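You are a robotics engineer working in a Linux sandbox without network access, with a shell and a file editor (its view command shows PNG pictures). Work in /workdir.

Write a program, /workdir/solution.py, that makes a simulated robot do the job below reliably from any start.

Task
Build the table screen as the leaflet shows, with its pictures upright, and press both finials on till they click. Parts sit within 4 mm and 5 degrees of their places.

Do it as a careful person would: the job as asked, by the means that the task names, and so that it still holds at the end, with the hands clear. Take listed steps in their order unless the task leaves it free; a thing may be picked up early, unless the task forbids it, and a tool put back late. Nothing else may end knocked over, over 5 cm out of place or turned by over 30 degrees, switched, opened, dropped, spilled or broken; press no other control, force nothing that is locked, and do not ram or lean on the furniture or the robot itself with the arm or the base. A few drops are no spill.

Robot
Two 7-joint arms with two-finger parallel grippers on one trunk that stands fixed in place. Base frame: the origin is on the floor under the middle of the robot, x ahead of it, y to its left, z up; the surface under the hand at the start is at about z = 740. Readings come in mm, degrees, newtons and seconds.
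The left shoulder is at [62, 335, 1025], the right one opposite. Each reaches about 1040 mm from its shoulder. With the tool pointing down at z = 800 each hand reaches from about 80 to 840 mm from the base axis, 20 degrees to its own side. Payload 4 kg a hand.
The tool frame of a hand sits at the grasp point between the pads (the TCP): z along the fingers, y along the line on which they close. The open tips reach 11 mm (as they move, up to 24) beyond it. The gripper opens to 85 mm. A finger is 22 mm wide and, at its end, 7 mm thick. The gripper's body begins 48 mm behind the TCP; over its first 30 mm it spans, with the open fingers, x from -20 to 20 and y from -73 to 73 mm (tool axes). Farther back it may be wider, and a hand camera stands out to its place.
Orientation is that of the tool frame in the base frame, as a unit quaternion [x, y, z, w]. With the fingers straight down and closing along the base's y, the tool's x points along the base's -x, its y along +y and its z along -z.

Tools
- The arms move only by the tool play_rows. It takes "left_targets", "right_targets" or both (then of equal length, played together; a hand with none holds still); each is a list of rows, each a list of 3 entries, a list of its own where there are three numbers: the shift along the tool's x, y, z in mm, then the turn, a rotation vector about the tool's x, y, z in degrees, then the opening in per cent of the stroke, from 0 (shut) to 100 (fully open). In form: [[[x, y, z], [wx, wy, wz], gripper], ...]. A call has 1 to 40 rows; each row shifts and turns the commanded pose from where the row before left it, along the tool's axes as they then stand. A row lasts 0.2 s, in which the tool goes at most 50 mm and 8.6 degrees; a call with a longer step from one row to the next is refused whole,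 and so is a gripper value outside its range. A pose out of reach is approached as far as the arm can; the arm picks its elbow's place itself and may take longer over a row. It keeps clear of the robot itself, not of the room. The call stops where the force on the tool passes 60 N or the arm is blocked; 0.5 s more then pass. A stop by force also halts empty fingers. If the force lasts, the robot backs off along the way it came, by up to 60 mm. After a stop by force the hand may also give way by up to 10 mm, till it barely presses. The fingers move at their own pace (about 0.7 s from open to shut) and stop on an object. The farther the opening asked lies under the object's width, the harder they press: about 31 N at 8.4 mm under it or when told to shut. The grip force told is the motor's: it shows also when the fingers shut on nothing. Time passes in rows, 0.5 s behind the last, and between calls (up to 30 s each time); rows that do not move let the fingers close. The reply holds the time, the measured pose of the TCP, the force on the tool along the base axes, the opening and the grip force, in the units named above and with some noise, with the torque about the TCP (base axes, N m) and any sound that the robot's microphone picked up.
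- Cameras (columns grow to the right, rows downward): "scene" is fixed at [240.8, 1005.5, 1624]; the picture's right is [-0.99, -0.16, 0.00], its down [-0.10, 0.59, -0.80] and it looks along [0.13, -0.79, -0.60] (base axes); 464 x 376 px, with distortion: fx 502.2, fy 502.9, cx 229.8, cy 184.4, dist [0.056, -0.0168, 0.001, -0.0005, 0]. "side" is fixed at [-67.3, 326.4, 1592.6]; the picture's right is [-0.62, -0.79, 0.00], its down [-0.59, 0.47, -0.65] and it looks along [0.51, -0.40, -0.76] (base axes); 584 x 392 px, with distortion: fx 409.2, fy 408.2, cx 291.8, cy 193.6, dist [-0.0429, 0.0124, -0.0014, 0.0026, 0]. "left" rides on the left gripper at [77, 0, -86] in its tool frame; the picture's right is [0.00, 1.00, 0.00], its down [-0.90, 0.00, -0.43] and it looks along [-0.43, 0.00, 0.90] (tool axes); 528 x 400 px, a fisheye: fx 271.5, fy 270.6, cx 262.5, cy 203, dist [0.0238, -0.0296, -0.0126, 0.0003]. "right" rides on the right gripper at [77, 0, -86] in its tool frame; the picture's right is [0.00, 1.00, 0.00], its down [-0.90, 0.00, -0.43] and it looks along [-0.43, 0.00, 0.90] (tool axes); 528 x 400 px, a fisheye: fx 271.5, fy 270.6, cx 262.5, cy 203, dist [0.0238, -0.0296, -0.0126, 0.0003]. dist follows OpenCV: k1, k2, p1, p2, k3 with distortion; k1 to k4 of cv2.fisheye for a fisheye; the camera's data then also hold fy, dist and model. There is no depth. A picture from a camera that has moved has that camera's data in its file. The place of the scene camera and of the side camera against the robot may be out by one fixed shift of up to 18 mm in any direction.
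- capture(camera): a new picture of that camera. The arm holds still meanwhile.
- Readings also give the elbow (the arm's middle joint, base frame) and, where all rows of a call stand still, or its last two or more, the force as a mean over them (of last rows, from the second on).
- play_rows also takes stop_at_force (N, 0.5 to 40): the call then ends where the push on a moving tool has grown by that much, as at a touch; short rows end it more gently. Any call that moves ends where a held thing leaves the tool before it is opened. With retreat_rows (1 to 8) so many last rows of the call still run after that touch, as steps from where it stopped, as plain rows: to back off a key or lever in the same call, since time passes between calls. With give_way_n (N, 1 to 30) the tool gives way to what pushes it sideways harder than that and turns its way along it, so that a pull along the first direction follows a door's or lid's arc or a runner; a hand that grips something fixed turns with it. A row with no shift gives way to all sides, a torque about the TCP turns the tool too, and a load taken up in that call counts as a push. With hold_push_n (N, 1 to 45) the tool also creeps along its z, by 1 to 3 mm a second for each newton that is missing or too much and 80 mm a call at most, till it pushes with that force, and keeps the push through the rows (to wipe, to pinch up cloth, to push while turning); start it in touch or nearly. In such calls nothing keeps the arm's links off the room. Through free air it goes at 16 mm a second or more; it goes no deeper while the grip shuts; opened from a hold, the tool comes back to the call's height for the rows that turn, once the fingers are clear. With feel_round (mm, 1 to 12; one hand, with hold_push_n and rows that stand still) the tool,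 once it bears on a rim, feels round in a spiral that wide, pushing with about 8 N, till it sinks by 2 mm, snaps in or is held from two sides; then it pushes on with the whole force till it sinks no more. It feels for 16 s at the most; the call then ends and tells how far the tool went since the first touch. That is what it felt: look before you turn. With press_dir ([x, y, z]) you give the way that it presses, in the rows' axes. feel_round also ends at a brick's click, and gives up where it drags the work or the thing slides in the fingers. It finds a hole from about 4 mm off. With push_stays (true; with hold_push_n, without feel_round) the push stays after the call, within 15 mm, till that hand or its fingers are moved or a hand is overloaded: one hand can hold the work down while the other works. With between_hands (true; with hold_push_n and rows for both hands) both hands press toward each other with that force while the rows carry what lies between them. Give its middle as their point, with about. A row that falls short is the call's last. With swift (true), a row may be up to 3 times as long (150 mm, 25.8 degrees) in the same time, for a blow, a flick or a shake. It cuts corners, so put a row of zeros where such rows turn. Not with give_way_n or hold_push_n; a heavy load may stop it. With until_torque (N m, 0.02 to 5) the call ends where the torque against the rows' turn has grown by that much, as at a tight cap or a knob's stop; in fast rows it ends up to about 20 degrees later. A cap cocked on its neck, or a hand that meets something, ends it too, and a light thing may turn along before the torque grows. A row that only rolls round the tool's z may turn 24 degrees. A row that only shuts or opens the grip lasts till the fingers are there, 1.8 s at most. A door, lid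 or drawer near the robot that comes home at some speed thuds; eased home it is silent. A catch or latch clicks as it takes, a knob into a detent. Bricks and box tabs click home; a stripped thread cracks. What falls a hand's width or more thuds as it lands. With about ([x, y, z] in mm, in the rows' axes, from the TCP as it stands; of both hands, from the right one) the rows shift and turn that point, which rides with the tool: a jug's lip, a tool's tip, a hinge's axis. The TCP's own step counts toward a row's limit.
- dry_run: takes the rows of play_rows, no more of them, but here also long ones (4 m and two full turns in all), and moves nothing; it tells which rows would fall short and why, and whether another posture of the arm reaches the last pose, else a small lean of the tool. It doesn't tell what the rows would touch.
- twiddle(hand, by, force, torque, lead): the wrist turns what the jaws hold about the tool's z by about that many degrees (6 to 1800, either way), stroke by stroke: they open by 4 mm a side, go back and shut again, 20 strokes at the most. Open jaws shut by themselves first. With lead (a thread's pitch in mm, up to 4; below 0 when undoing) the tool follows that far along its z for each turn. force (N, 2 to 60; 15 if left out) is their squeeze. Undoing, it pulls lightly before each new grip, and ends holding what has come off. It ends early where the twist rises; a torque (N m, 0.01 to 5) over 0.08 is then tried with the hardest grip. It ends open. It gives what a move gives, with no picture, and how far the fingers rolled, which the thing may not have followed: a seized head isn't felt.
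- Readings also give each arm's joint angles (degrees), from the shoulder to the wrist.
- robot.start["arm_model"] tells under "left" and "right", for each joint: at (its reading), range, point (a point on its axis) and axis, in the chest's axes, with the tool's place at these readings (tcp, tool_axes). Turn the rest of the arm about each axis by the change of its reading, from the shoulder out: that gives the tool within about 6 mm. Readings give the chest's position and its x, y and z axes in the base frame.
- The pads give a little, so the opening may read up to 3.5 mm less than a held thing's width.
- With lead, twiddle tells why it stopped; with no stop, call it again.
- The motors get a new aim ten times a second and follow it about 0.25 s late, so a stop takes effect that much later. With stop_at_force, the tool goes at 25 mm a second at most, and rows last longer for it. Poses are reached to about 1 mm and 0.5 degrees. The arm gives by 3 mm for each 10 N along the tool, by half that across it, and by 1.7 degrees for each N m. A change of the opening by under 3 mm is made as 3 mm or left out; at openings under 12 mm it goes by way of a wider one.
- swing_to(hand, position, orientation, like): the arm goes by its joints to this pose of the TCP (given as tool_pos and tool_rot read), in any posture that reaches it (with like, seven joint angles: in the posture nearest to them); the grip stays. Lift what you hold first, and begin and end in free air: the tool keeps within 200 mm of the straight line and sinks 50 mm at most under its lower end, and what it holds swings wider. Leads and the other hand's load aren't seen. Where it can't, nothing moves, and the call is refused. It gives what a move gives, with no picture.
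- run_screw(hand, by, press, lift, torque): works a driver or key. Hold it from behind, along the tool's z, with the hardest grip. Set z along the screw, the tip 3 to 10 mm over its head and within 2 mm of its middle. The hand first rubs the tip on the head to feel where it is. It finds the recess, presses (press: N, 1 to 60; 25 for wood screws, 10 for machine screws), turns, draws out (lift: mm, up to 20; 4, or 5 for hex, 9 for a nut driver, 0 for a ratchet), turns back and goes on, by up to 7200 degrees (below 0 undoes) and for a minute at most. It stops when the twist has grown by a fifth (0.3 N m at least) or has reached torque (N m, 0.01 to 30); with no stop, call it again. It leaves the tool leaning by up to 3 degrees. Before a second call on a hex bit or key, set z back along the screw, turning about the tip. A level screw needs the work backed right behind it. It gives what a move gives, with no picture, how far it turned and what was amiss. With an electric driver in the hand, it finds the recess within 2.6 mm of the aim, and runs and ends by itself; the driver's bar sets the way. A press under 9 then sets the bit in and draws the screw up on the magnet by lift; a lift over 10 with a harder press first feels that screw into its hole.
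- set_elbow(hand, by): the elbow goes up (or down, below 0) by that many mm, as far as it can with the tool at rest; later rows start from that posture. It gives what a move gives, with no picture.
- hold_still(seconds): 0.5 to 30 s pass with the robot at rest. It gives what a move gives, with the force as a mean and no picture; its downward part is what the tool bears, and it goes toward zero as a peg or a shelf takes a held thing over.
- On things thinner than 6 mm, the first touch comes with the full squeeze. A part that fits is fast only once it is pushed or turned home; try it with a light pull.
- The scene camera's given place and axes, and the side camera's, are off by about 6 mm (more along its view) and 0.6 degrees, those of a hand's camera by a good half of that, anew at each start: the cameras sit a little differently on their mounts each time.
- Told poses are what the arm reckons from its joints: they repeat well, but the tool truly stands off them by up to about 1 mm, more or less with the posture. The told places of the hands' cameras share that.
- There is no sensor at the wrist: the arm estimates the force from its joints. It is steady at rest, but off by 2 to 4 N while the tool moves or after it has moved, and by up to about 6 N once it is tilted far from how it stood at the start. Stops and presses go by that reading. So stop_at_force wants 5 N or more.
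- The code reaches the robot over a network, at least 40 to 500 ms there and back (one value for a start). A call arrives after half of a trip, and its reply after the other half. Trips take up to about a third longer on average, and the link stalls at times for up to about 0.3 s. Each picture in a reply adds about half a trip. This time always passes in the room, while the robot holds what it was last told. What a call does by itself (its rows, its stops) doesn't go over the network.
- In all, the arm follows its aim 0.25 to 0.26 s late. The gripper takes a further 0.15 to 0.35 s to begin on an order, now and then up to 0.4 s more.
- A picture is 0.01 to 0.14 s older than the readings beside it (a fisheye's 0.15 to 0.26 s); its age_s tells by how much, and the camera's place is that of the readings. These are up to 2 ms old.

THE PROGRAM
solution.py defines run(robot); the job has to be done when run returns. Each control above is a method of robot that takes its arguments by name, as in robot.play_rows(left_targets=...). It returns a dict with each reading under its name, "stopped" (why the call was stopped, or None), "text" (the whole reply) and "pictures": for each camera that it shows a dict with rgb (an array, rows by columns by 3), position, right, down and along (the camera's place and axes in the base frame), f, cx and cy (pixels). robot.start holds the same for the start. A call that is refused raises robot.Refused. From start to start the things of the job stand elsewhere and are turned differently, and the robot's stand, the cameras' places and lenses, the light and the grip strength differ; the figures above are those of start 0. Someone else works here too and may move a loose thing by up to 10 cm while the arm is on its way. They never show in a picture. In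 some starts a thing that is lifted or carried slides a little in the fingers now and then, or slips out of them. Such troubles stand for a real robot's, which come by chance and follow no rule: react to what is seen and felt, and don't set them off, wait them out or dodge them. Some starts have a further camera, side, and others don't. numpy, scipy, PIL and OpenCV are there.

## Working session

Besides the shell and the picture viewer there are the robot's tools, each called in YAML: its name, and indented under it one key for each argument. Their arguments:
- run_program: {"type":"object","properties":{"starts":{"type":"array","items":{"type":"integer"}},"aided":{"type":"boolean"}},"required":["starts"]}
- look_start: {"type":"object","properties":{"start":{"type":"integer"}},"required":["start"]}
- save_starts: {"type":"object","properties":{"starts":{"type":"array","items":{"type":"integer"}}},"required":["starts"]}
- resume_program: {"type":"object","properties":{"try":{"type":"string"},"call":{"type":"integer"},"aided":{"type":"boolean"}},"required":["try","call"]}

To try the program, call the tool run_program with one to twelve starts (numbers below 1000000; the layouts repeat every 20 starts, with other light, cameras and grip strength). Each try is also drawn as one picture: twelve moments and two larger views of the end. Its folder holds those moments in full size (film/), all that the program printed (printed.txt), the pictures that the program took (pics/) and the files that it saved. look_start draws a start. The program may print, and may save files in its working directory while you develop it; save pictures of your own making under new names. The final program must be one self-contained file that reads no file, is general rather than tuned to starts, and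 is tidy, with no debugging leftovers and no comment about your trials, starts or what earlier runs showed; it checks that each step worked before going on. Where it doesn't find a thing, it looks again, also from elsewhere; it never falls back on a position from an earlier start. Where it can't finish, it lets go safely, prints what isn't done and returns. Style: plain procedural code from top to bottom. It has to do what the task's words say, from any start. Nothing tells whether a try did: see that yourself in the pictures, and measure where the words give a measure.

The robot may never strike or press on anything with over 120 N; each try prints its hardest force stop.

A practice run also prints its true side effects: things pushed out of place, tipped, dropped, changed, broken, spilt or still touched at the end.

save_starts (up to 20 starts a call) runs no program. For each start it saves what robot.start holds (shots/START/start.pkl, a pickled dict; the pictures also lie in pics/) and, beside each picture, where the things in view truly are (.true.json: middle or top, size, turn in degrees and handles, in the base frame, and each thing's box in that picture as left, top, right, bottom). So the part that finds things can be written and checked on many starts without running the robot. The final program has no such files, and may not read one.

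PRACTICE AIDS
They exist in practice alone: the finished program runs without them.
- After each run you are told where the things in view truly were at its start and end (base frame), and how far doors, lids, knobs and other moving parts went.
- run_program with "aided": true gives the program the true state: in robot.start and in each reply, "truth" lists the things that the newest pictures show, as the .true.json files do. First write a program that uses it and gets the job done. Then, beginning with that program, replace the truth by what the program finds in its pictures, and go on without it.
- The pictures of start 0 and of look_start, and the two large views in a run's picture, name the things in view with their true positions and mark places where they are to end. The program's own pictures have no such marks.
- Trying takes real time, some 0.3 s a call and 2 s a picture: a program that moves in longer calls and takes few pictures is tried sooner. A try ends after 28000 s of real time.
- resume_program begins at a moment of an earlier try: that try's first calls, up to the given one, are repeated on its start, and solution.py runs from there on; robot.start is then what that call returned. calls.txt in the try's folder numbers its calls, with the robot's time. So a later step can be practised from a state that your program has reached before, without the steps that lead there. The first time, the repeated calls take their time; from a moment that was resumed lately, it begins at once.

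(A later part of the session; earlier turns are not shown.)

run_program:
  starts: [40,41,42,43,44,45,46,47,48,50,52,53]
  aided: true

```text
start 40: the program ran to its end; ended at 2203 s after 1037 calls; force stops 0; side effects: none; picture: runs/023_start40/film.png
truly, at the start (base frame, mm): screen base middle [389.0, -8.0, 756.0], turned -127.0 degrees; carved brace middle [415.0, -182.0, 789.0], turned -90.0 degrees; carved brace middle [414.0, -244.0, 789.0], turned -90.0 degrees; carved brace middle [414.0, -306.0, 789.0], turned -90.0 degrees; carved brace middle [414.0, -368.0, 789.0], turned -90.0 degrees; grooved post middle [503.0, -225.0, 851.0], turned 180.0 degrees; grooved post middle [502.0, -325.0, 851.0], turned 180.0 degrees; narrow panel middle [466.0, 299.0, 769.0], turned -91.0 degrees; middle rail middle [406.0, 300.0, 756.0], turned -91.0 degrees; plum blossom panel middle [536.0, 298.0, 801.0], turned -91.0 degrees; top rail middle [337.0, 278.0, 767.0], turned 69.0 degrees; brass finial middle [340.0, -291.0, 758.0], turned 74.0 degrees; brass finial middle [539.0, -268.0, 758.0], turned -62.0 degrees; post board middle [433.0, -275.0, 755.0], turned -90.0 degrees; panel board middle [441.0, 300.0, 751.0], turned -91.0 degrees; screen leaflet middle [776.0, -10.0, 873.0], turned -71.0 degrees
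truly, at the end (base frame, mm): screen base middle [388.0, -7.0, 756.0], turned -127.0 degrees; carved brace middle [367.0, -91.0, 798.0], turned -127.0 degrees; carved brace middle [314.0, -51.0, 798.0], turned 53.0 degrees; carved brace middle [463.0, 37.0, 798.0], turned -127.0 degrees; carved brace middle [410.0, 77.0, 798.0], turned 53.0 degrees; grooved post middle [340.0, -70.0, 855.0], turned 53.0 degrees; grooved post middle [436.0, 57.0, 855.0], turned -127.0 degrees; narrow panel middle [389.0, -7.0, 793.0], turned -127.0 degrees; middle rail middle [388.0, -7.0, 820.0], turned 53.0 degrees; plum blossom panel middle [389.0, -7.0, 879.0], turned -127.0 degrees; top rail middle [388.0, -7.0, 951.0], turned 53.0 degrees; brass finial middle [350.0, -141.0, 749.0], turned 89.0 degrees; brass finial middle [338.0, -73.0, 960.0], turned -104.0 degrees; panel board middle [441.0, 300.0, 751.0], turned -91.0 degrees; post board middle [433.0, -275.0, 755.0], turned -90.0 degrees
DROP brace 0
Trying again: the brace slipped out of the right hand
DROP post lift
Trying again: the right hand did not arrive: stopped in row 10 (right hand): the force on the tool changed by as much as was asked; the commanded pose now lies on the row's line, as far along as the tool got
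Trying again: the post has slid in the fingers
Trying again: the post has slid in the fingers
DROP narrow panel 0.7
Trying again: the narrow panel slipped out of the left hand
DROP finial 0.7
Trying again: the finial slipped out of the right hand
DROP finial lift
Trying again: the finial slipped out of the right hand
Trying again: there is no way to take the finial
Trying again: there is no way to take the finial
Trying again: there is no way to take the finial
Trying again: there is no way to take the finial
Trying again: there is no way to take the finial
Trying again: there is no way to take the finial
Trying again: there is no way to take the finial
Trying again: there is no way to take the finial
Trying again: there is no way to take the finial
Not done: finial
real 2849 cpu 210 sim 2202.8

start 41: the program ran to its end; ended at 1237 s after 472 calls; force stops 0; side effects: sc post1 is still touched; picture: runs/023_start41/film.png
truly, at the start (base frame, mm): screen base middle [329.0, 21.0, 756.0], turned -33.0 degrees; carved brace middle [406.0, -197.0, 789.0], turned -94.0 degrees; carved brace middle [402.0, -259.0, 789.0], turned -94.0 degrees; carved brace middle [398.0, -320.0, 789.0], turned -94.0 degrees; carved brace middle [393.0, -382.0, 789.0], turned -94.0 degrees; grooved post middle [492.0, -246.0, 851.0], turned 176.0 degrees; grooved post middle [485.0, -346.0, 851.0], turned 176.0 degrees; narrow panel middle [457.0, 366.0, 769.0], turned -96.0 degrees; middle rail middle [397.0, 373.0, 756.0], turned -96.0 degrees; plum blossom panel middle [526.0, 359.0, 801.0], turned -96.0 degrees; top rail middle [320.0, 291.0, 767.0], turned -85.0 degrees; brass finial middle [350.0, -190.0, 758.0], turned -109.0 degrees; brass finial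 middle [569.0, -290.0, 749.0], turned -156.0 degrees; post board middle [418.0, -291.0, 755.0], turned -94.0 degrees; screen leaflet middle [775.0, 25.0, 873.0], turned -95.0 degrees; panel board middle [432.0, 369.0, 751.0], turned -96.0 degrees
truly, at the end (base frame, mm): screen base middle [329.0, 21.0, 756.0], turned -33.0 degrees; carved brace middle [414.0, 5.0, 798.0], turned -33.0 degrees; carved brace middle [378.0, -51.0, 798.0], turned 147.0 degrees; carved brace middle [281.0, 93.0, 798.0], turned -34.0 degrees; carved brace middle [244.0, 38.0, 798.0], turned 147.0 degrees; grooved post middle [396.0, -23.0, 854.0], turned 147.0 degrees; grooved post middle [167.0, 75.0, 767.0], turned 146.0 degrees; narrow panel middle [457.0, 366.0, 769.0], turned -96.0 degrees; middle rail middle [397.0, 373.0, 756.0], turned -96.0 degrees; plum blossom panel middle [526.0, 359.0, 801.0], turned -96.0 degrees; top rail middle [320.0, 291.0, 767.0], turned -85.0 degrees; brass finial middle [350.0, -194.0, 758.0], turned -93.0 degrees; brass finial middle [569.0, -290.0, 749.0], turned -156.0 degrees; panel board middle [432.0, 369.0, 751.0], turned -96.0 degrees; post board middle [418.0, -291.0, 755.0], turned -94.0 degrees
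DROP brace lift
Trying again: the brace has slid in the fingers
DROP post 1
Trying again: the post slipped out of the right hand
Trying again: there is no way to take the post
Trying again: there is no way to take the post
Trying again: there is no way to take the post
Trying again: there is no way to take the post
Trying again: there is no way to take the post
Trying again: there is no way to take the post
Trying again: there is no way to take the post
Trying again: there is no way to take the post
Trying again: there is no way to take the post
Not done: post, narrow panel, middle rail, plum panel, top rail, finial, finial
real 2427 cpu 152 sim 1236.7

start 42: the program ran to its end; ended at 1116 s after 432 calls; force stops 0; side effects: none; picture: runs/023_start42/film.png
truly, at the start (base frame, mm): screen base middle [336.0, 67.0, 756.0], turned -164.0 degrees; carved brace middle [428.0, -233.0, 789.0], turned -100.0 degrees; carved brace middle [418.0, -294.0, 789.0], turned -100.0 degrees; carved brace middle [407.0, -355.0, 789.0], turned -100.0 degrees; carved brace middle [396.0, -416.0, 789.0], turned -100.0 degrees; grooved post middle [508.0, -290.0, 851.0], turned 170.0 degrees; grooved post middle [491.0, -389.0, 851.0], turned 170.0 degrees; narrow panel middle [457.0, 332.0, 769.0], turned -89.0 degrees; middle rail middle [397.0, 369.0, 756.0], turned 70.0 degrees; plum blossom panel middle [527.0, 333.0, 801.0], turned -89.0 degrees; top rail middle [332.0, 330.0, 767.0], turned -89.0 degrees; brass finial middle [482.0, -441.0, 758.0], turned 104.0 degrees; brass finial middle [481.0, -244.0, 758.0], turned 160.0 degrees; screen leaflet middle [750.0, -67.0, 873.0], turned -110.0 degrees; post board middle [431.0, -327.0, 755.0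], turned -100.0 degrees; panel board middle [432.0, 332.0, 751.0], turned -89.0 degrees
truly, at the end (base frame, mm): screen base middle [336.0, 67.0, 756.0], turned -164.0 degrees; carved brace middle [311.0, 2.0, 763.0], turned -154.0 degrees; carved brace middle [268.0, 13.0, 798.0], turned -164.0 degrees; carved brace middle [274.0, 49.0, 806.0], turned -111.0 degrees; carved brace middle [396.0, -416.0, 789.0], turned -100.0 degrees; grooved post middle [508.0, -290.0, 851.0], turned 170.0 degrees; grooved post middle [491.0, -389.0, 851.0], turned 170.0 degrees; narrow panel middle [457.0, 332.0, 769.0], turned -89.0 degrees; middle rail middle [397.0, 369.0, 756.0], turned 70.0 degrees; plum blossom panel middle [527.0, 333.0, 801.0], turned -89.0 degrees; top rail middle [332.0, 330.0, 767.0], turned -89.0 degrees; brass finial middle [482.0, -441.0, 758.0], turned -40.0 degrees; brass finial middle [482.0, -243.0, 758.0], turned 70.0 degrees; post board middle [430.0, -327.0, 755.0], turned -100.0 degrees; panel board middle [432.0, 332.0, 751.0], turned -89.0 degrees
DROP brace 0.7
Trying again: the brace slipped out of the right hand
DROP brace 1
Trying again: the brace slipped out of the right hand
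Trying again: the brace is no longer where it was
Trying again: the brace is no longer where it was
Trying again: the brace is no longer where it was
Trying again: there is no way to take the brace
Trying again: the brace is no longer where it was
Trying again: the brace is no longer where it was
Trying again: the brace is no longer where it was
Trying again: there is no way to take the brace
Trying again: the brace is no longer where it was
Not done: brace, brace, brace, post, post, narrow panel, middle rail, plum panel, top rail, finial, finial
real 1762 cpu 174 sim 1116.1

start 43: the program ran to its end; ended at 1097 s after 457 calls; force stops 0; side effects: none; picture: runs/023_start43/film.png
truly, at the start (base frame, mm): screen base middle [377.0, 5.0, 756.0], turned 61.0 degrees; carved brace middle [465.0, -253.0, 789.0], turned -90.0 degrees; carved brace middle [465.0, -315.0, 789.0], turned -90.0 degrees; carved brace middle [465.0, -377.0, 789.0], turned -90.0 degrees; carved brace middle [465.0, -439.0, 789.0], turned -90.0 degrees; grooved post middle [554.0, -296.0, 851.0], turned 180.0 degrees; grooved post middle [554.0, -396.0, 851.0], turned 180.0 degrees; narrow panel middle [519.0, 370.0, 769.0], turned -88.0 degrees; middle rail middle [484.0, 292.0, 756.0], turned 90.0 degrees; plum blossom panel middle [589.0, 373.0, 801.0], turned -88.0 degrees; top rail middle [361.0, 299.0, 765.0], turned 67.0 degrees; brass finial middle [593.0, -442.0, 758.0], turned 13.0 degrees; brass finial middle [503.0, -408.0, 758.0], turned -40.0 degrees; post board middle [484.0, -346.0, 755.0], turned -90.0 degrees; screen leaflet middle [803.0, -77.0, 873.0], turned -98.0 degrees; panel board middle [494.0, 369.0, 751.0], turned -88.0 degrees
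truly, at the end (base frame, mm): screen base middle [377.0, 5.0, 756.0], turned 61.0 degrees; carved brace middle [367.0, -81.0, 798.0], turned -119.0 degrees; carved brace middle [309.0, -49.0, 798.0], turned 61.0 degrees; carved brace middle [445.0, 59.0, 798.0], turned -119.0 degrees; carved brace middle [387.0, 91.0, 798.0], turned 61.0 degrees; grooved post middle [338.0, -65.0, 854.0], turned 61.0 degrees; grooved post middle [562.0, -247.0, 850.0], turned -161.0 degrees; narrow panel middle [519.0, 370.0, 769.0], turned -88.0 degrees; middle rail middle [484.0, 292.0, 756.0], turned 90.0 degrees; plum blossom panel middle [589.0, 373.0, 801.0], turned -88.0 degrees; top rail middle [361.0, 299.0, 765.0], turned 67.0 degrees; brass finial middle [592.0, -439.0, 758.0], turned 108.0 degrees; brass finial middle [502.0, -412.0, 758.0], turned -98.0 degrees; panel board middle [494.0, 369.0, 751.0], turned -88.0 degrees; post board middle [484.0, -346.0, 755.0], turned -90.0 degrees
DROP post 0.3
Trying again: the post slipped out of the right hand
Trying again: there is no way to take the post
Trying again: there is no way to take the post
Trying again: there is no way to take the post
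Trying again: there is no way to take the post
Trying again: there is no way to take the post
Trying again: there is no way to take the post
Trying again: there is no way to take the post
Trying again: there is no way to take the post
Trying again: there is no way to take the post
Not done: post, narrow panel, middle rail, plum panel, top rail, finial, finial
real 1824 cpu 139 sim 1097.3

start 44: the program ran to its end; ended at 1172 s after 573 calls; force stops 0; side effects: none; picture: runs/023_start44/film.png
truly, at the start (base frame, mm): screen base middle [479.0, 102.0, 756.0], turned -102.0 degrees; carved brace middle [468.0, -188.0, 789.0], turned -88.0 degrees; carved brace middle [470.0, -250.0, 789.0], turned -88.0 degrees; carved brace middle [473.0, -312.0, 789.0], turned -88.0 degrees; carved brace middle [475.0, -374.0, 789.0], turned -88.0 degrees; grooved post middle [558.0, -228.0, 851.0], turned -178.0 degrees; grooved post middle [562.0, -328.0, 851.0], turned -178.0 degrees; narrow panel middle [506.0, 415.0, 769.0], turned -88.0 degrees; middle rail middle [456.0, 330.0, 756.0], turned -84.0 degrees; plum blossom panel middle [575.0, 417.0, 801.0], turned -88.0 degrees; top rail middle [381.0, 411.0, 767.0], turned -88.0 degrees; brass finial middle [619.0, -214.0, 751.0], turned -37.0 degrees; brass finial middle [385.0, -249.0, 758.0], turned -8.0 degrees; post board middle [490.0, -280.0, 755.0], turned -88.0 degrees; screen leaflet middle [796.0, 44.0, 873.0], turned -103.0 degrees; panel board middle [481.0, 414.0, 751.0], turned -88.0 degrees
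truly, at the end (base frame, mm): screen base middle [478.0, 103.0, 756.0], turned -101.0 degrees; carved brace middle [495.0, 18.0, 798.0], turned -102.0 degrees; carved brace middle [430.0, 31.0, 798.0], turned 79.0 degrees; carved brace middle [527.0, 175.0, 798.0], turned -101.0 degrees; carved brace middle [462.0, 188.0, 798.0], turned 79.0 degrees; grooved post middle [463.0, 24.0, 855.0], turned 79.0 degrees; grooved post middle [494.0, 181.0, 855.0], turned -101.0 degrees; narrow panel middle [478.0, 102.0, 793.0], turned -102.0 degrees; middle rail middle [478.0, 103.0, 820.0], turned -101.0 degrees; plum blossom panel middle [478.0, 103.0, 879.0], turned -102.0 degrees; top rail middle [479.0, 102.0, 951.0], turned -101.0 degrees; brass finial middle [495.0, 184.0, 960.0], turned -140.0 degrees; brass finial middle [462.0, 21.0, 960.0], turned -126.0 degrees; panel board middle [480.0, 414.0, 751.0], turned -88.0 degrees; post board middle [490.0, -280.0, 755.0], turned -88.0 degrees
DROP brace 1
Trying again: the brace slipped out of the right hand
DROP top rail 1
Trying again: the top rail slipped out of the left hand
DROP finial 1
Trying again: the finial slipped out of the right hand
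The screen is built.
real 2110 cpu 113 sim 1172.2

start 45: the program ran to its end; ended at 1401 s after 736 calls; force stops 0; side effects: none; picture: runs/023_start45/film.png
truly, at the start (base frame, mm): screen base middle [498.0, 10.0, 756.0], turned 15.0 degrees; carved brace middle [486.0, -240.0, 789.0], turned -97.0 degrees; carved brace middle [478.0, -302.0, 789.0], turned -97.0 degrees; carved brace middle [470.0, -363.0, 789.0], turned -97.0 degrees; carved brace middle [463.0, -425.0, 789.0], turned -97.0 degrees; grooved post middle [568.0, -294.0, 851.0], turned 173.0 degrees; grooved post middle [556.0, -393.0, 851.0], turned 173.0 degrees; narrow panel middle [509.0, 379.0, 769.0], turned -86.0 degrees; middle rail middle [450.0, 422.0, 756.0], turned 71.0 degrees; plum blossom panel middle [579.0, 384.0, 801.0], turned -86.0 degrees; top rail middle [385.0, 242.0, 765.0], turned 12.0 degrees; brass finial middle [648.0, -315.0, 749.0], turned -168.0 degrees; brass finial middle [515.0, -379.0, 758.0], turned 146.0 degrees; post board middle [492.0, -335.0, 755.0], turned -97.0 degrees; panel board middle [484.0, 377.0, 751.0], turned -86.0 degrees; screen leaflet middle [799.0, -32.0, 873.0], turned -74.0 degrees
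truly, at the end (base frame, mm): screen base middle [499.0, 10.0, 756.0], turned 15.0 degrees; carved brace middle [430.0, -43.0, 798.0], turned -165.0 degrees; carved brace middle [413.0, 21.0, 798.0], turned 15.0 degrees; carved brace middle [584.0, -2.0, 798.0], turned -165.0 degrees; carved brace middle [567.0, 62.0, 798.0], turned 15.0 degrees; grooved post middle [421.0, -11.0, 855.0], turned 14.0 degrees; grooved post middle [576.0, 30.0, 855.0], turned -165.0 degrees; narrow panel middle [499.0, 10.0, 793.0], turned -165.0 degrees; middle rail middle [498.0, 10.0, 820.0], turned -166.0 degrees; plum blossom panel middle [499.0, 9.0, 879.0], turned -165.0 degrees; top rail middle [499.0, 10.0, 951.0], turned 15.0 degrees; brass finial middle [579.0, 31.0, 960.0], turned 172.0 degrees; brass finial middle [418.0, -12.0, 960.0], turned -82.0 degrees; panel board middle [484.0, 377.0, 751.0], turned -86.0 degrees; post board middle [492.0, -335.0, 755.0], turned -97.0 degrees
DROP brace 0
Trying again: the brace slipped out of the right hand
DROP narrow panel 0
Trying again: the narrow panel slipped out of the left hand
DROP top rail lift
Trying again: the top rail slipped out of the left hand
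DROP finial 0.5
Trying again: the finial slipped out of the right hand
The screen is built.
real 2190 cpu 125 sim 1400.9

start 46: the program ran to its end; ended at 1548 s after 762 calls; force stops 0; side effects: none; picture: runs/023_start46/film.png
truly, at the start (base frame, mm): screen base middle [404.0, 25.0, 756.0], turned 56.0 degrees; carved brace middle [427.0, -177.0, 789.0], turned -90.0 degrees; carved brace middle [427.0, -239.0, 789.0], turned -90.0 degrees; carved brace middle [427.0, -301.0, 789.0], turned -90.0 degrees; carved brace middle [427.0, -363.0, 789.0], turned -90.0 degrees; grooved post middle [515.0, -220.0, 851.0], turned -180.0 degrees; grooved post middle [515.0, -320.0, 851.0], turned -180.0 degrees; narrow panel middle [454.0, 327.0, 769.0], turned -83.0 degrees; middle rail middle [391.0, 336.0, 756.0], turned -98.0 degrees; plum blossom panel middle [524.0, 335.0, 801.0], turned -83.0 degrees; top rail middle [310.0, 422.0, 767.0], turned -112.0 degrees; brass finial middle [311.0, -292.0, 749.0], turned 76.0 degrees; brass finial middle [389.0, -326.0, 758.0], turned 121.0 degrees; post board middle [445.0, -270.0, 755.0], turned -90.0 degrees; panel board middle [430.0, 324.0, 751.0], turned -83.0 degrees; screen leaflet middle [766.0, 27.0, 873.0], turned -104.0 degrees
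truly, at the end (base frame, mm): screen base middle [404.0, 25.0, 756.0], turned 56.0 degrees; carved brace middle [387.0, -60.0, 798.0], turned -124.0 degrees; carved brace middle [332.0, -23.0, 798.0], turned 56.0 degrees; carved brace middle [476.0, 73.0, 797.0], turned -124.0 degrees; carved brace middle [421.0, 110.0, 798.0], turned 56.0 degrees; grooved post middle [359.0, -42.0, 855.0], turned 56.0 degrees; grooved post middle [448.0, 91.0, 855.0], turned -124.0 degrees; narrow panel middle [404.0, 25.0, 793.0], turned 56.0 degrees; middle rail middle [404.0, 25.0, 820.0], turned 56.0 degrees; plum blossom panel middle [404.0, 25.0, 879.0], turned 56.0 degrees; top rail middle [404.0, 24.0, 951.0], turned -124.0 degrees; brass finial middle [357.0, -44.0, 960.0], turned -73.0 degrees; brass finial middle [450.0, 94.0, 960.0], turned -86.0 degrees; panel board middle [430.0, 324.0, 751.0], turned -83.0 degrees; post board middle [445.0, -270.0, 755.0], turned -90.0 degrees
DROP narrow panel 0
Trying again: the narrow panel slipped out of the left hand
DROP middle rail 0
Trying again: the middle rail slipped out of the left hand
DROP top rail lift
Trying again: the top rail slipped out of the left hand
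Trying again: the top rail slipped out of the left hand
The screen is built.
real 2292 cpu 126 sim 1547.8

start 47: the program ran to its end; ended at 1564 s after 740 calls; force stops 0; side effects: none; picture: runs/023_start47/film.png
truly, at the start (base frame, mm): screen base middle [438.0, -20.0, 756.0], turned -63.0 degrees; carved brace middle [477.0, -227.0, 789.0], turned -90.0 degrees; carved brace middle [477.0, -289.0, 789.0], turned -90.0 degrees; carved brace middle [477.0, -351.0, 789.0], turned -90.0 degrees; carved brace middle [477.0, -413.0, 789.0], turned -90.0 degrees; grooved post middle [565.0, -270.0, 851.0], turned -180.0 degrees; grooved post middle [565.0, -370.0, 851.0], turned -180.0 degrees; narrow panel middle [515.0, 345.0, 769.0], turned -100.0 degrees; middle rail middle [456.0, 356.0, 756.0], turned -100.0 degrees; plum blossom panel middle [584.0, 333.0, 801.0], turned -100.0 degrees; top rail middle [411.0, 319.0, 767.0], turned -104.0 degrees; brass finial middle [376.0, -362.0, 758.0], turned -86.0 degrees; brass finial middle [559.0, -211.0, 758.0], turned -28.0 degrees; post board middle [495.0, -320.0, 755.0], turned -90.0 degrees; panel board middle [491.0, 350.0, 751.0], turned -100.0 degrees; screen leaflet middle [794.0, -97.0, 873.0], turned -72.0 degrees
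truly, at the end (base frame, mm): screen base middle [438.0, -20.0, 756.0], turned -63.0 degrees; carved brace middle [503.0, -76.0, 798.0], turned -63.0 degrees; carved brace middle [444.0, -106.0, 798.0], turned 117.0 degrees; carved brace middle [431.0, 66.0, 798.0], turned -63.0 degrees; carved brace middle [372.0, 37.0, 798.0], turned 117.0 degrees; grooved post middle [474.0, -91.0, 854.0], turned 117.0 degrees; grooved post middle [402.0, 52.0, 854.0], turned -63.0 degrees; narrow panel middle [438.0, -20.0, 793.0], turned -63.0 degrees; middle rail middle [438.0, -20.0, 820.0], turned -63.0 degrees; plum blossom panel middle [438.0, -19.0, 879.0], turned -63.0 degrees; top rail middle [438.0, -19.0, 951.0], turned -63.0 degrees; brass finial middle [400.0, 55.0, 960.0], turned 19.0 degrees; brass finial middle [475.0, -94.0, 960.0], turned -56.0 degrees; panel board middle [491.0, 350.0, 751.0], turned -100.0 degrees; post board middle [495.0, -320.0, 755.0], turned -90.0 degrees
DROP brace 0
Trying again: the brace slipped out of the right hand
DROP top rail 0.7
Trying again: the top rail slipped out of the left hand
DROP finial 0
Trying again: the finial slipped out of the right hand
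DROP finial 1
Trying again: the finial slipped out of the right hand
The screen is built.
real 2506 cpu 185 sim 1564.0

start 48: the program ran to its end; ended at 1223 s after 676 calls; force stops 0; side effects: none; picture: runs/023_start48/film.png
truly, at the start (base frame, mm): screen base middle [389.0, 112.0, 756.0], turned 16.0 degrees; carved brace middle [478.0, -99.0, 789.0], turned -106.0 degrees; carved brace middle [461.0, -159.0, 789.0], turned -106.0 degrees; carved brace middle [443.0, -218.0, 789.0], turned -106.0 degrees; carved brace middle [426.0, -278.0, 789.0], turned -106.0 degrees; grooved post middle [551.0, -165.0, 851.0], turned 164.0 degrees; grooved post middle [523.0, -261.0, 851.0], turned 164.0 degrees; narrow panel middle [520.0, 414.0, 769.0], turned -109.0 degrees; middle rail middle [460.0, 326.0, 756.0], turned 71.0 degrees; plum blossom panel middle [586.0, 391.0, 801.0], turned -109.0 degrees; top rail middle [423.0, 523.0, 767.0], turned -98.0 degrees; brass finial middle [371.0, -149.0, 758.0], turned 161.0 degrees; brass finial middle [397.0, -68.0, 758.0], turned -31.0 degrees; post board middle [470.0, -194.0, 755.0], turned -106.0 degrees; panel board middle [497.0, 423.0, 751.0], turned -109.0 degrees
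truly, at the end (base frame, mm): screen base middle [389.0, 109.0, 756.0], turned 15.0 degrees; carved brace middle [321.0, 57.0, 798.0], turned -165.0 degrees; carved brace middle [303.0, 121.0, 798.0], turned 15.0 degrees; carved brace middle [475.0, 98.0, 798.0], turned -165.0 degrees; carved brace middle [458.0, 162.0, 798.0], turned 15.0 degrees; grooved post middle [312.0, 89.0, 854.0], turned 15.0 degrees; grooved post middle [467.0, 130.0, 854.0], turned -165.0 degrees; narrow panel middle [390.0, 109.0, 793.0], turned 15.0 degrees; middle rail middle [389.0, 109.0, 820.0], turned 15.0 degrees; plum blossom panel middle [389.0, 109.0, 879.0], turned -165.0 degrees; top rail middle [389.0, 109.0, 951.0], turned -165.0 degrees; brass finial middle [470.0, 131.0, 960.0], turned -114.0 degrees; brass finial middle [308.0, 88.0, 960.0], turned -37.0 degrees; panel board middle [497.0, 423.0, 751.0], turned -109.0 degrees; post board middle [470.0, -194.0, 755.0], turned -106.0 degrees
DROP narrow panel lift
Trying again: the narrow panel slipped out of the left hand
DROP middle rail 0
Trying again: the middle rail slipped out of the left hand
The screen is built.
real 2196 cpu 107 sim 1222.8

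start 50: the program ran to its end; ended at 877 s after 332 calls; force stops 0; side effects: sc brace0 is still touched; picture: runs/023_start50/film.png
truly, at the start (base frame, mm): screen base middle [442.0, -91.0, 756.0], turned -101.0 degrees; carved brace middle [399.0, -255.0, 789.0], turned -85.0 degrees; carved brace middle [404.0, -317.0, 789.0], turned -85.0 degrees; carved brace middle [409.0, -379.0, 789.0], turned -85.0 degrees; carved brace middle [414.0, -441.0, 789.0], turned -85.0 degrees; grooved post middle [491.0, -291.0, 851.0], turned -175.0 degrees; grooved post middle [499.0, -391.0, 851.0], turned -175.0 degrees; narrow panel middle [454.0, 305.0, 769.0], turned -70.0 degrees; middle rail middle [370.0, 361.0, 756.0], turned 138.0 degrees; plum blossom panel middle [520.0, 329.0, 801.0], turned -70.0 degrees; top rail middle [337.0, 261.0, 767.0], turned -70.0 degrees; brass finial middle [454.0, -408.0, 758.0], turned -15.0 degrees; brass finial middle [503.0, -445.0, 758.0], turned -149.0 degrees; post board middle [425.0, -346.0, 755.0], turned -85.0 degrees; panel board middle [431.0, 296.0, 751.0], turned -70.0 degrees; screen leaflet middle [723.0, -56.0, 873.0], turned -84.0 degrees
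truly, at the end (base frame, mm): screen base middle [441.0, -40.0, 756.0], turned -108.0 degrees; carved brace middle [437.0, -443.0, 1099.0], turned -10.0 degrees; carved brace middle [404.0, -317.0, 789.0], turned -85.0 degrees; carved brace middle [409.0, -379.0, 789.0], turned -85.0 degrees; carved brace middle [414.0, -441.0, 789.0], turned -85.0 degrees; grooved post middle [491.0, -291.0, 851.0], turned -175.0 degrees; grooved post middle [499.0, -391.0, 851.0], turned -175.0 degrees; narrow panel middle [454.0, 305.0, 769.0], turned -70.0 degrees; middle rail middle [370.0, 361.0, 756.0], turned 138.0 degrees; plum blossom panel middle [520.0, 329.0, 801.0], turned -70.0 degrees; top rail middle [337.0, 261.0, 767.0], turned -70.0 degrees; brass finial middle [454.0, -406.0, 758.0], turned 74.0 degrees; brass finial middle [502.0, -442.0, 758.0], turned 116.0 degrees; post board middle [425.0, -346.0, 755.0], turned -85.0 degrees; panel board middle [431.0, 296.0, 751.0], turned -70.0 degrees
DROP brace 0.7
Trying again: the brace slipped out of the right hand
Trying again: the brace is no longer where it was
Trying again: the brace is no longer where it was
Trying again: there is no way to take the brace
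Trying again: the brace is no longer where it was
Trying again: the brace is no longer where it was
Trying again: the brace is no longer where it was
Trying again: there is no room to lay the brace down
Trying again: there is no room to lay the brace down
Trying again: there is no room to lay the brace down
While clearing away: there is no room to lay the brace down
Not done: brace, brace, brace, brace, post, post, narrow panel, middle rail, plum panel, top rail, finial, finial
real 1371 cpu 115 sim 877.1

start 52: the program ran to its end; ended at 1495 s after 721 calls; force stops 0; side effects: sc finial0 on the floor; sc crest was dropped, not set down; sc post1 was dropped, not set down; sc apron was dropped, not set down; picture: runs/023_start52/film.png
truly, at the start (base frame, mm): screen base middle [454.0, 5.0, 756.0], turned -30.0 degrees; carved brace middle [527.0, -227.0, 789.0], turned -90.0 degrees; carved brace middle [527.0, -289.0, 789.0], turned -90.0 degrees; carved brace middle [527.0, -351.0, 789.0], turned -90.0 degrees; carved brace middle [527.0, -413.0, 789.0], turned -90.0 degrees; grooved post middle [615.0, -270.0, 851.0], turned -180.0 degrees; grooved post middle [615.0, -370.0, 851.0], turned -180.0 degrees; narrow panel middle [571.0, 288.0, 769.0], turned -91.0 degrees; middle rail middle [511.0, 289.0, 756.0], turned -91.0 degrees; plum blossom panel middle [641.0, 287.0, 801.0], turned -91.0 degrees; top rail middle [382.0, 231.0, 751.0], turned 97.0 degrees; brass finial middle [444.0, -208.0, 758.0], turned 165.0 degrees; brass finial middle [411.0, -426.0, 749.0], turned 118.0 degrees; post board middle [545.0, -320.0, 755.0], turned -90.0 degrees; panel board middle [546.0, 288.0, 751.0], turned -91.0 degrees
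truly, at the end (base frame, mm): screen base middle [455.0, 5.0, 756.0], turned -30.0 degrees; carved brace middle [540.0, -6.0, 798.0], turned -30.0 degrees; carved brace middle [507.0, -64.0, 798.0], turned 150.0 degrees; carved brace middle [402.0, 74.0, 798.0], turned -30.0 degrees; carved brace middle [369.0, 17.0, 798.0], turned 150.0 degrees; grooved post middle [524.0, -35.0, 854.0], turned 150.0 degrees; grooved post middle [385.0, 46.0, 854.0], turned -30.0 degrees; narrow panel middle [455.0, 5.0, 793.0], turned -30.0 degrees; middle rail middle [454.0, 5.0, 820.0], turned -30.0 degrees; plum blossom panel middle [455.0, 4.0, 879.0], turned 150.0 degrees; top rail middle [455.0, 5.0, 951.0], turned -30.0 degrees; brass finial middle [-21.0, -423.0, 9.0], turned -69.0 degrees; brass finial middle [382.0, 47.0, 960.0], turned -113.0 degrees; panel board middle [546.0, 288.0, 751.0], turned -91.0 degrees; post board middle [545.0, -320.0, 755.0], turned -90.0 degrees; screen leaflet middle [809.0, -40.0, 873.0], turned -97.0 degrees
DROP post 0
Trying again: the post slipped out of the right hand
DROP narrow panel 0.5
Trying again: the narrow panel slipped out of the left hand
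DROP top rail 0
Trying again: the top rail slipped out of the left hand
DROP finial 1
Trying again: the finial slipped out of the right hand
Trying again: no finial is to be seen
Trying again: the right hand has no clear way out
Trying again: the right hand has no clear way out
Trying again: the right hand has no clear way out
Trying again: the right hand has no clear way out
Trying again: the right hand has no clear way out
Trying again: the right hand has no clear way out
Trying again: the right hand has no clear way out
Trying again: the right hand has no clear way out
Trying again: the right hand has no clear way out
While clearing away: the right hand has no clear way out
Not done: finial
real 2295 cpu 139 sim 1495.1

start 53: the program ran to its end; ended at 2978 s after 1356 calls; force stops 0; side effects: none; picture: runs/023_start53/film.png
truly, at the start (base frame, mm): screen base middle [442.0, 96.0, 756.0], turned -39.0 degrees; carved brace middle [433.0, -177.0, 789.0], turned -94.0 degrees; carved brace middle [429.0, -239.0, 789.0], turned -94.0 degrees; carved brace middle [424.0, -301.0, 789.0], turned -94.0 degrees; carved brace middle [420.0, -363.0, 789.0], turned -94.0 degrees; grooved post middle [518.0, -226.0, 851.0], turned 176.0 degrees; grooved post middle [511.0, -326.0, 851.0], turned 176.0 degrees; narrow panel middle [467.0, 394.0, 769.0], turned -109.0 degrees; middle rail middle [511.0, 484.0, 756.0], turned 163.0 degrees; plum blossom panel middle [533.0, 371.0, 801.0], turned -109.0 degrees; top rail middle [314.0, 456.0, 764.0], turned -123.0 degrees; brass finial middle [317.0, -175.0, 749.0], turned -116.0 degrees; brass finial middle [521.0, -185.0, 758.0], turned 109.0 degrees; post board middle [445.0, -271.0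, 755.0], turned -94.0 degrees; screen leaflet middle [778.0, 90.0, 873.0], turned -83.0 degrees; panel board middle [444.0, 402.0, 751.0], turned -109.0 degrees
truly, at the end (base frame, mm): screen base middle [443.0, 96.0, 756.0], turned -39.0 degrees; carved brace middle [526.0, 72.0, 798.0], turned -39.0 degrees; carved brace middle [484.0, 21.0, 798.0], turned 141.0 degrees; carved brace middle [401.0, 172.0, 798.0], turned -39.0 degrees; carved brace middle [446.0, -470.0, 745.0], turned 80.0 degrees; grooved post middle [518.0, -226.0, 851.0], turned 176.0 degrees; grooved post middle [511.0, -326.0, 851.0], turned 176.0 degrees; narrow panel middle [467.0, 394.0, 769.0], turned -109.0 degrees; middle rail middle [511.0, 484.0, 756.0], turned 163.0 degrees; plum blossom panel middle [533.0, 371.0, 801.0], turned -109.0 degrees; top rail middle [314.0, 456.0, 764.0], turned -123.0 degrees; brass finial middle [317.0, -175.0, 749.0], turned -116.0 degrees; brass finial middle [525.0, -184.0, 758.0], turned 20.0 degrees; panel board middle [444.0, 402.0, 751.0], turned -109.0 degrees; post board middle [445.0, -271.0, 755.0], turned -94.0 degrees
DROP brace 0
Trying again: the brace slipped out of the right hand
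DROP brace 0
Trying again: the brace slipped out of the right hand
Trying again: the right hand holds 0 mm, which is not the brace
Trying again: no hand can bring the brace to its seat
Trying again: no hand can bring the brace to its seat
Trying again: no hand can bring the brace to its seat
Trying again: no hand can bring the brace to its seat
Trying again: no hand can bring the brace to its seat
Trying again: no hand can bring the brace to its seat
Trying again: no hand can bring the brace to its seat
Trying again: the brace slipped out of the right hand
Not done: brace, post, post, narrow panel, middle rail, plum panel, top rail, finial, finial
real 3389 cpu 240 sim 2978.3
```

```bash
cd /workdir && ls runs/023_start40/film | tail -4; python3 - <<'EOF'
from PIL import Image
ims=[Image.open(f'/workdir/runs/023_start{s}/film.png').crop((60,600,1230,1000)) for s in (40,41,42,43)]
W=Image.new('RGB',(1170,1600))
for i,im in enumerate(ims): W.paste(im,(0,400*i))
W.save('/workdir/v/a.png')
EOF
```

```text
08_1228s.png
09_1518s.png
10_1794s.png
11_2203s.png
```

View /workdir/v/a.png

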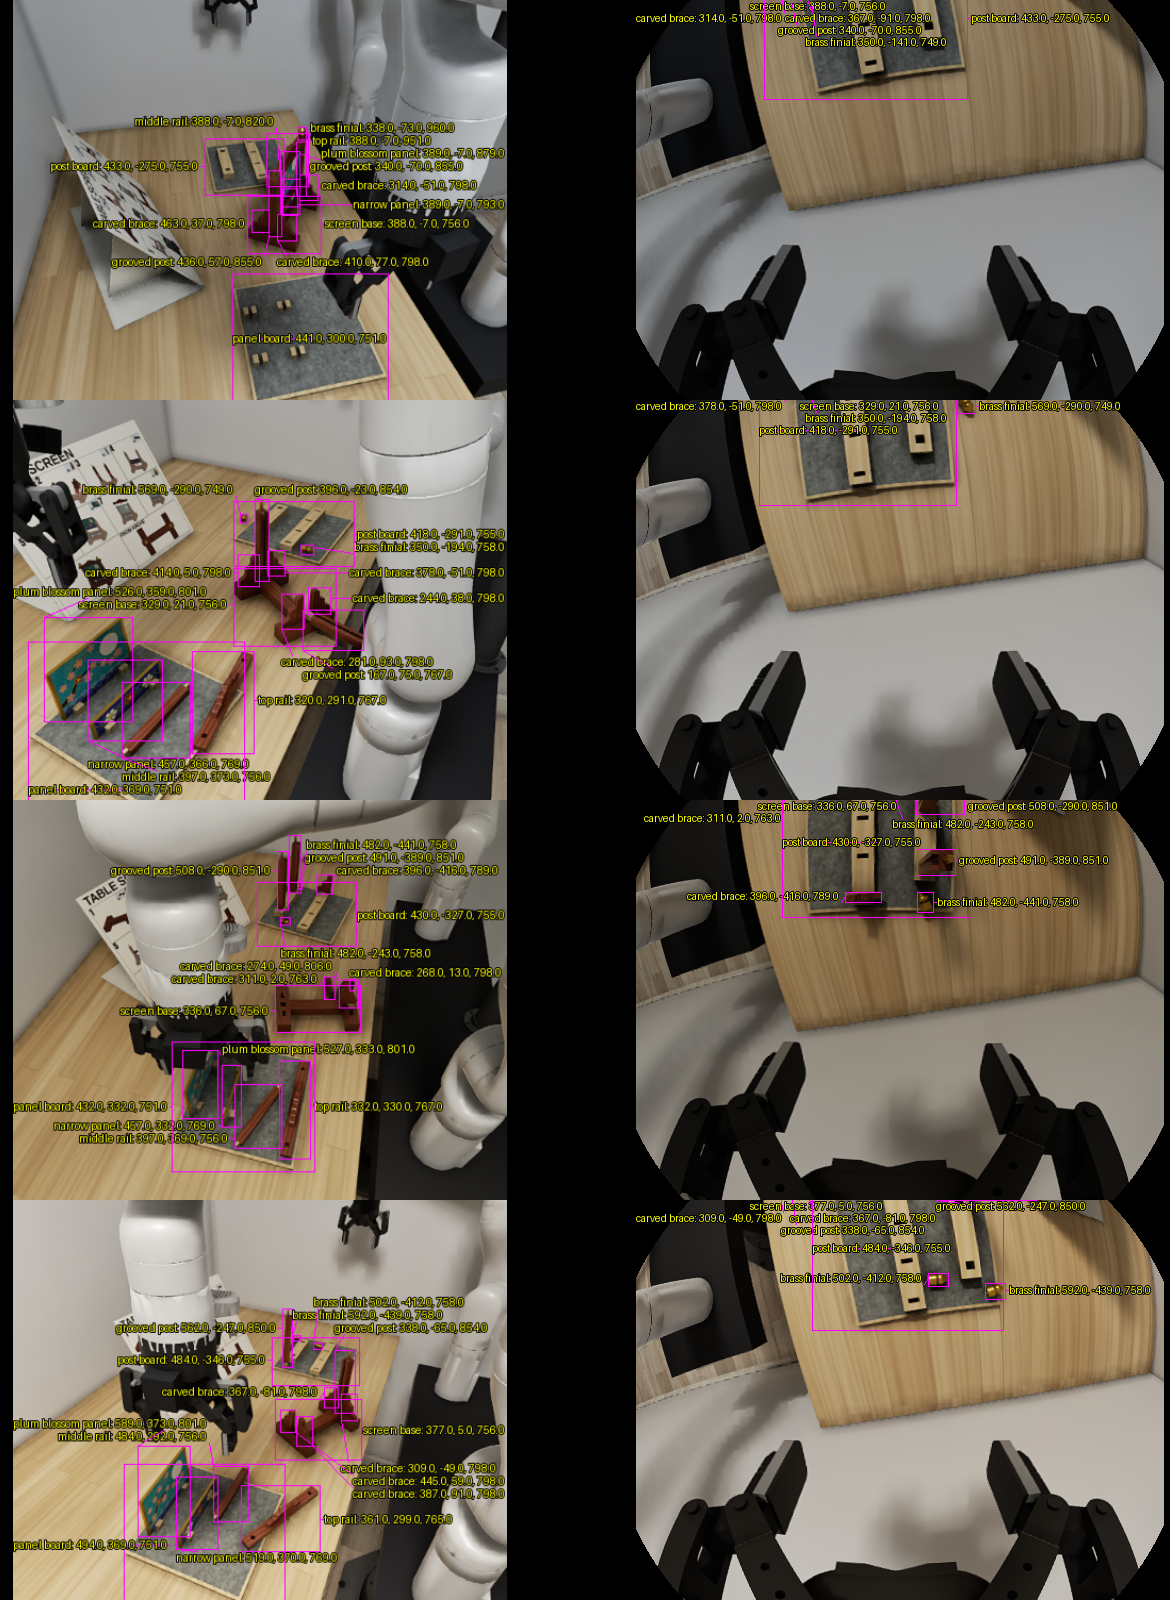

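```bash
cd /workdir && for s in 40 42 43 50; do echo "== $s"; awk '/DROP/{n=NR} {a[NR]=$0} END{for(i=n;i<=NR&&i<n+14;i++)print a[i]}' runs/023_start$s/notes.txt | grep -v "stop:" | sed 's/survey.*(.panel bo[^)]*), /survey /' | cut -c1-200; done
```

```text
== 40
[705 t1356] DROP finial lift [ 339. -143.  807.]
[708 t1360] fit_part TROUBLE the finial slipped out of the right hand
[738 t1441] survey ('finial', 0.54)]
[747 t1463] around - finial 0.0 0.68 d [-0.   0.5 -0.3 -1.  -0.   0. ] E[-0.9  0.5  0.3] y98.9 t89.0/88 
[747 t1463] fit_part TROUBLE there is no way to take the finial
[774 t1523] survey ('finial', 0.54)]
[783 t1543] around - finial 0.0 0.73 d [-0.   1.1 -1.1 -1.4 -0.   0. ] E[-0.8  0.5  0.3] y97.8 t89.0/88 
[783 t1543] fit_part TROUBLE there is no way to take the finial
[810 t1626] survey ('finial', 0.58)]
[819 t1648] around - finial 0.0 0.61 d [   2.2    3.9   -2.8 -173.9    0.7   35. ] E[-1.2  0.6  0.3] y97.9 t89.0/88 
[819 t1648] fit_part TROUBLE there is no way to take the finial
[846 t1718] survey ('finial', 0.57)]
[855 t1736] around - finial 0.0 0.66 d [ 0.   1.1  0.  -3.2 -0.   0.1] E[-0.8  0.3  0.3] y98.5 t89.0/88 
[855 t1736] fit_part TROUBLE there is no way to take the finial
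== 42
[113 t275] DROP brace 1 [253.  64. 938.]
[116 t279] seat_part TROUBLE the brace slipped out of the right hand
[116 t279] fit_part TROUBLE the brace slipped out of the right hand
[143 t345] survey ('post', 0.79), ('post', 0.85), ('plum pan', 0.83), ('narrow p', 0.81), ('brace', 0.91), ('brace', 0.46), ('brace', 0.42), ('top rail', 0.73), ('middle r', 0.72), ('finial', 0.58), (
[152 t373] look_around TROUBLE the brace is no longer where it was
[152 t373] fit_part TROUBLE the brace is no longer where it was
[179 t433] survey ('post', 0.8), ('post', 0.83), ('plum pan', 0.82), ('narrow p', 0.9), ('brace', 0.92), ('brace', 0.66), ('brace', 0.44), ('top rail', 0.65), ('middle r', 0.53), ('finial', 0.59), ('f
[188 t458] look_around TROUBLE the brace is no longer where it was
[188 t458] fit_part TROUBLE the brace is no longer where it was
[215 t539] survey ('post', 0.86), ('post', 0.82), ('plum pan', 0.88), ('narrow p', 0.84), ('brace', 0.83), ('brace', 0.42), ('brace', 0.41), ('top rail', 0.76), ('middle r', 0.56), ('finial', 0.63), (
[224 t566] look_around TROUBLE the brace is no longer where it was
[224 t566] fit_part TROUBLE the brace is no longer where it was
[251 t627] survey ('post', 0.8), ('post', 0.84), ('plum pan', 0.82), ('narrow p', 0.81), ('brace', 0.9), ('brace', 0.44), ('brace', 0.52), ('top rail', 0.75), ('middle r', 0.67), ('finial', 0.63), ('f
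== 43
[218 t398] DROP post 0.3 [ 565. -248. 1052.]
[221 t402] seat_part TROUBLE the post slipped out of the right hand
[221 t402] fit_part TROUBLE the post slipped out of the right hand
[247 t456] survey ('post', 0.38), ('plum pan', 0.9), ('narrow p', 0.78), ('top rail', 0.64), ('middle r', 0.61), ('finial', 0.66), ('finial', 0.6)]
[247 t456] around - post 0.0 0.6 d [ 0. -0.  0. -0.  0. -0.] E[  35.5  387.4 -104. ] y-178.3 t90.0/0 
[247 t456] fit_part TROUBLE there is no way to take the post
[273 t525] survey ('post', 0.42), ('plum pan', 0.85), ('narrow p', 0.78), ('top rail', 0.61), ('middle r', 0.61), ('finial', 0.6), ('finial', 0.57)]
[273 t525] around - post 0.0 0.57 d [ 0.  0.  0. -0.  0.  0.] E[  34.2  385.8 -104. ] y-170.7 t90.0/0 
[273 t525] fit_part TROUBLE there is no way to take the post
[299 t619] survey ('post', 0.45), ('plum pan', 0.93), ('narrow p', 0.81), ('top rail', 0.7), ('middle r', 0.67), ('finial', 0.59), ('finial', 0.59)]
[299 t619] around - post 0.0 0.59 d [ 0. -0.  0.  0.  0. -0.] E[  17.6  341.3 -104. ] y173.1 t90.0/0 
[299 t619] fit_part TROUBLE there is no way to take the post
[325 t691] survey ('post', 0.43), ('plum pan', 0.89), ('narrow p', 0.78), ('top rail', 0.68), ('middle r', 0.61), ('finial', 0.66), ('finial', 0.6)]
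== 50
[37 t99] DROP brace 0.7 [ 433. -201.  873.]
[40 t103] seat_part TROUBLE the brace slipped out of the right hand
[40 t103] fit_part TROUBLE the brace slipped out of the right hand
[68 t169] survey ('post', 0.81), ('post', 0.77), ('plum pan', 0.88), ('narrow p', 0.8), ('brace', 0.89), ('brace', 0.86), ('brace', 0.89), ('brace', 0.54), ('top rail', 0.65), ('middle r', 0.73), ('fi
[78 t202] look_around TROUBLE the brace is no longer where it was
[78 t202] fit_part TROUBLE the brace is no longer where it was
[106 t270] survey ('post', 0.8), ('post', 0.87), ('plum pan', 0.82), ('narrow p', 0.88), ('brace', 0.83), ('brace', 0.84), ('brace', 0.91), ('brace', 0.53), ('top rail', 0.64), ('middle r', 0.75), ('f
[116 t294] look_around TROUBLE the brace is no longer where it was
[116 t294] fit_part TROUBLE the brace is no longer where it was
[144 t385] survey ('post', 0.84), ('post', 0.82), ('plum pan', 0.83), ('narrow p', 0.89), ('brace', 0.82), ('brace', 0.79), ('brace', 0.93), ('brace', 0.63), ('top rail', 0.64), ('middle r', 0.7), ('f
[153 t407] around - brace 0.0 0.45 d [ 1.1  3.7  1.  -0.4 -2.6 -0.3] E[  0.9  15.4 -21.7] y91.1 t90.4/90 
[153 t407] fit_part TROUBLE there is no way to take the brace
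[180 t475] survey ('post', 0.81), ('post', 0.81), ('plum pan', 0.88), ('narrow p', 0.78), ('brace', 0.87), ('brace', 0.87), ('brace', 0.91), ('brace', 0.5), ('top rail', 0.66), ('middle r', 0.75), ('f
[190 t504] look_around TROUBLE the brace is no longer where it was
```

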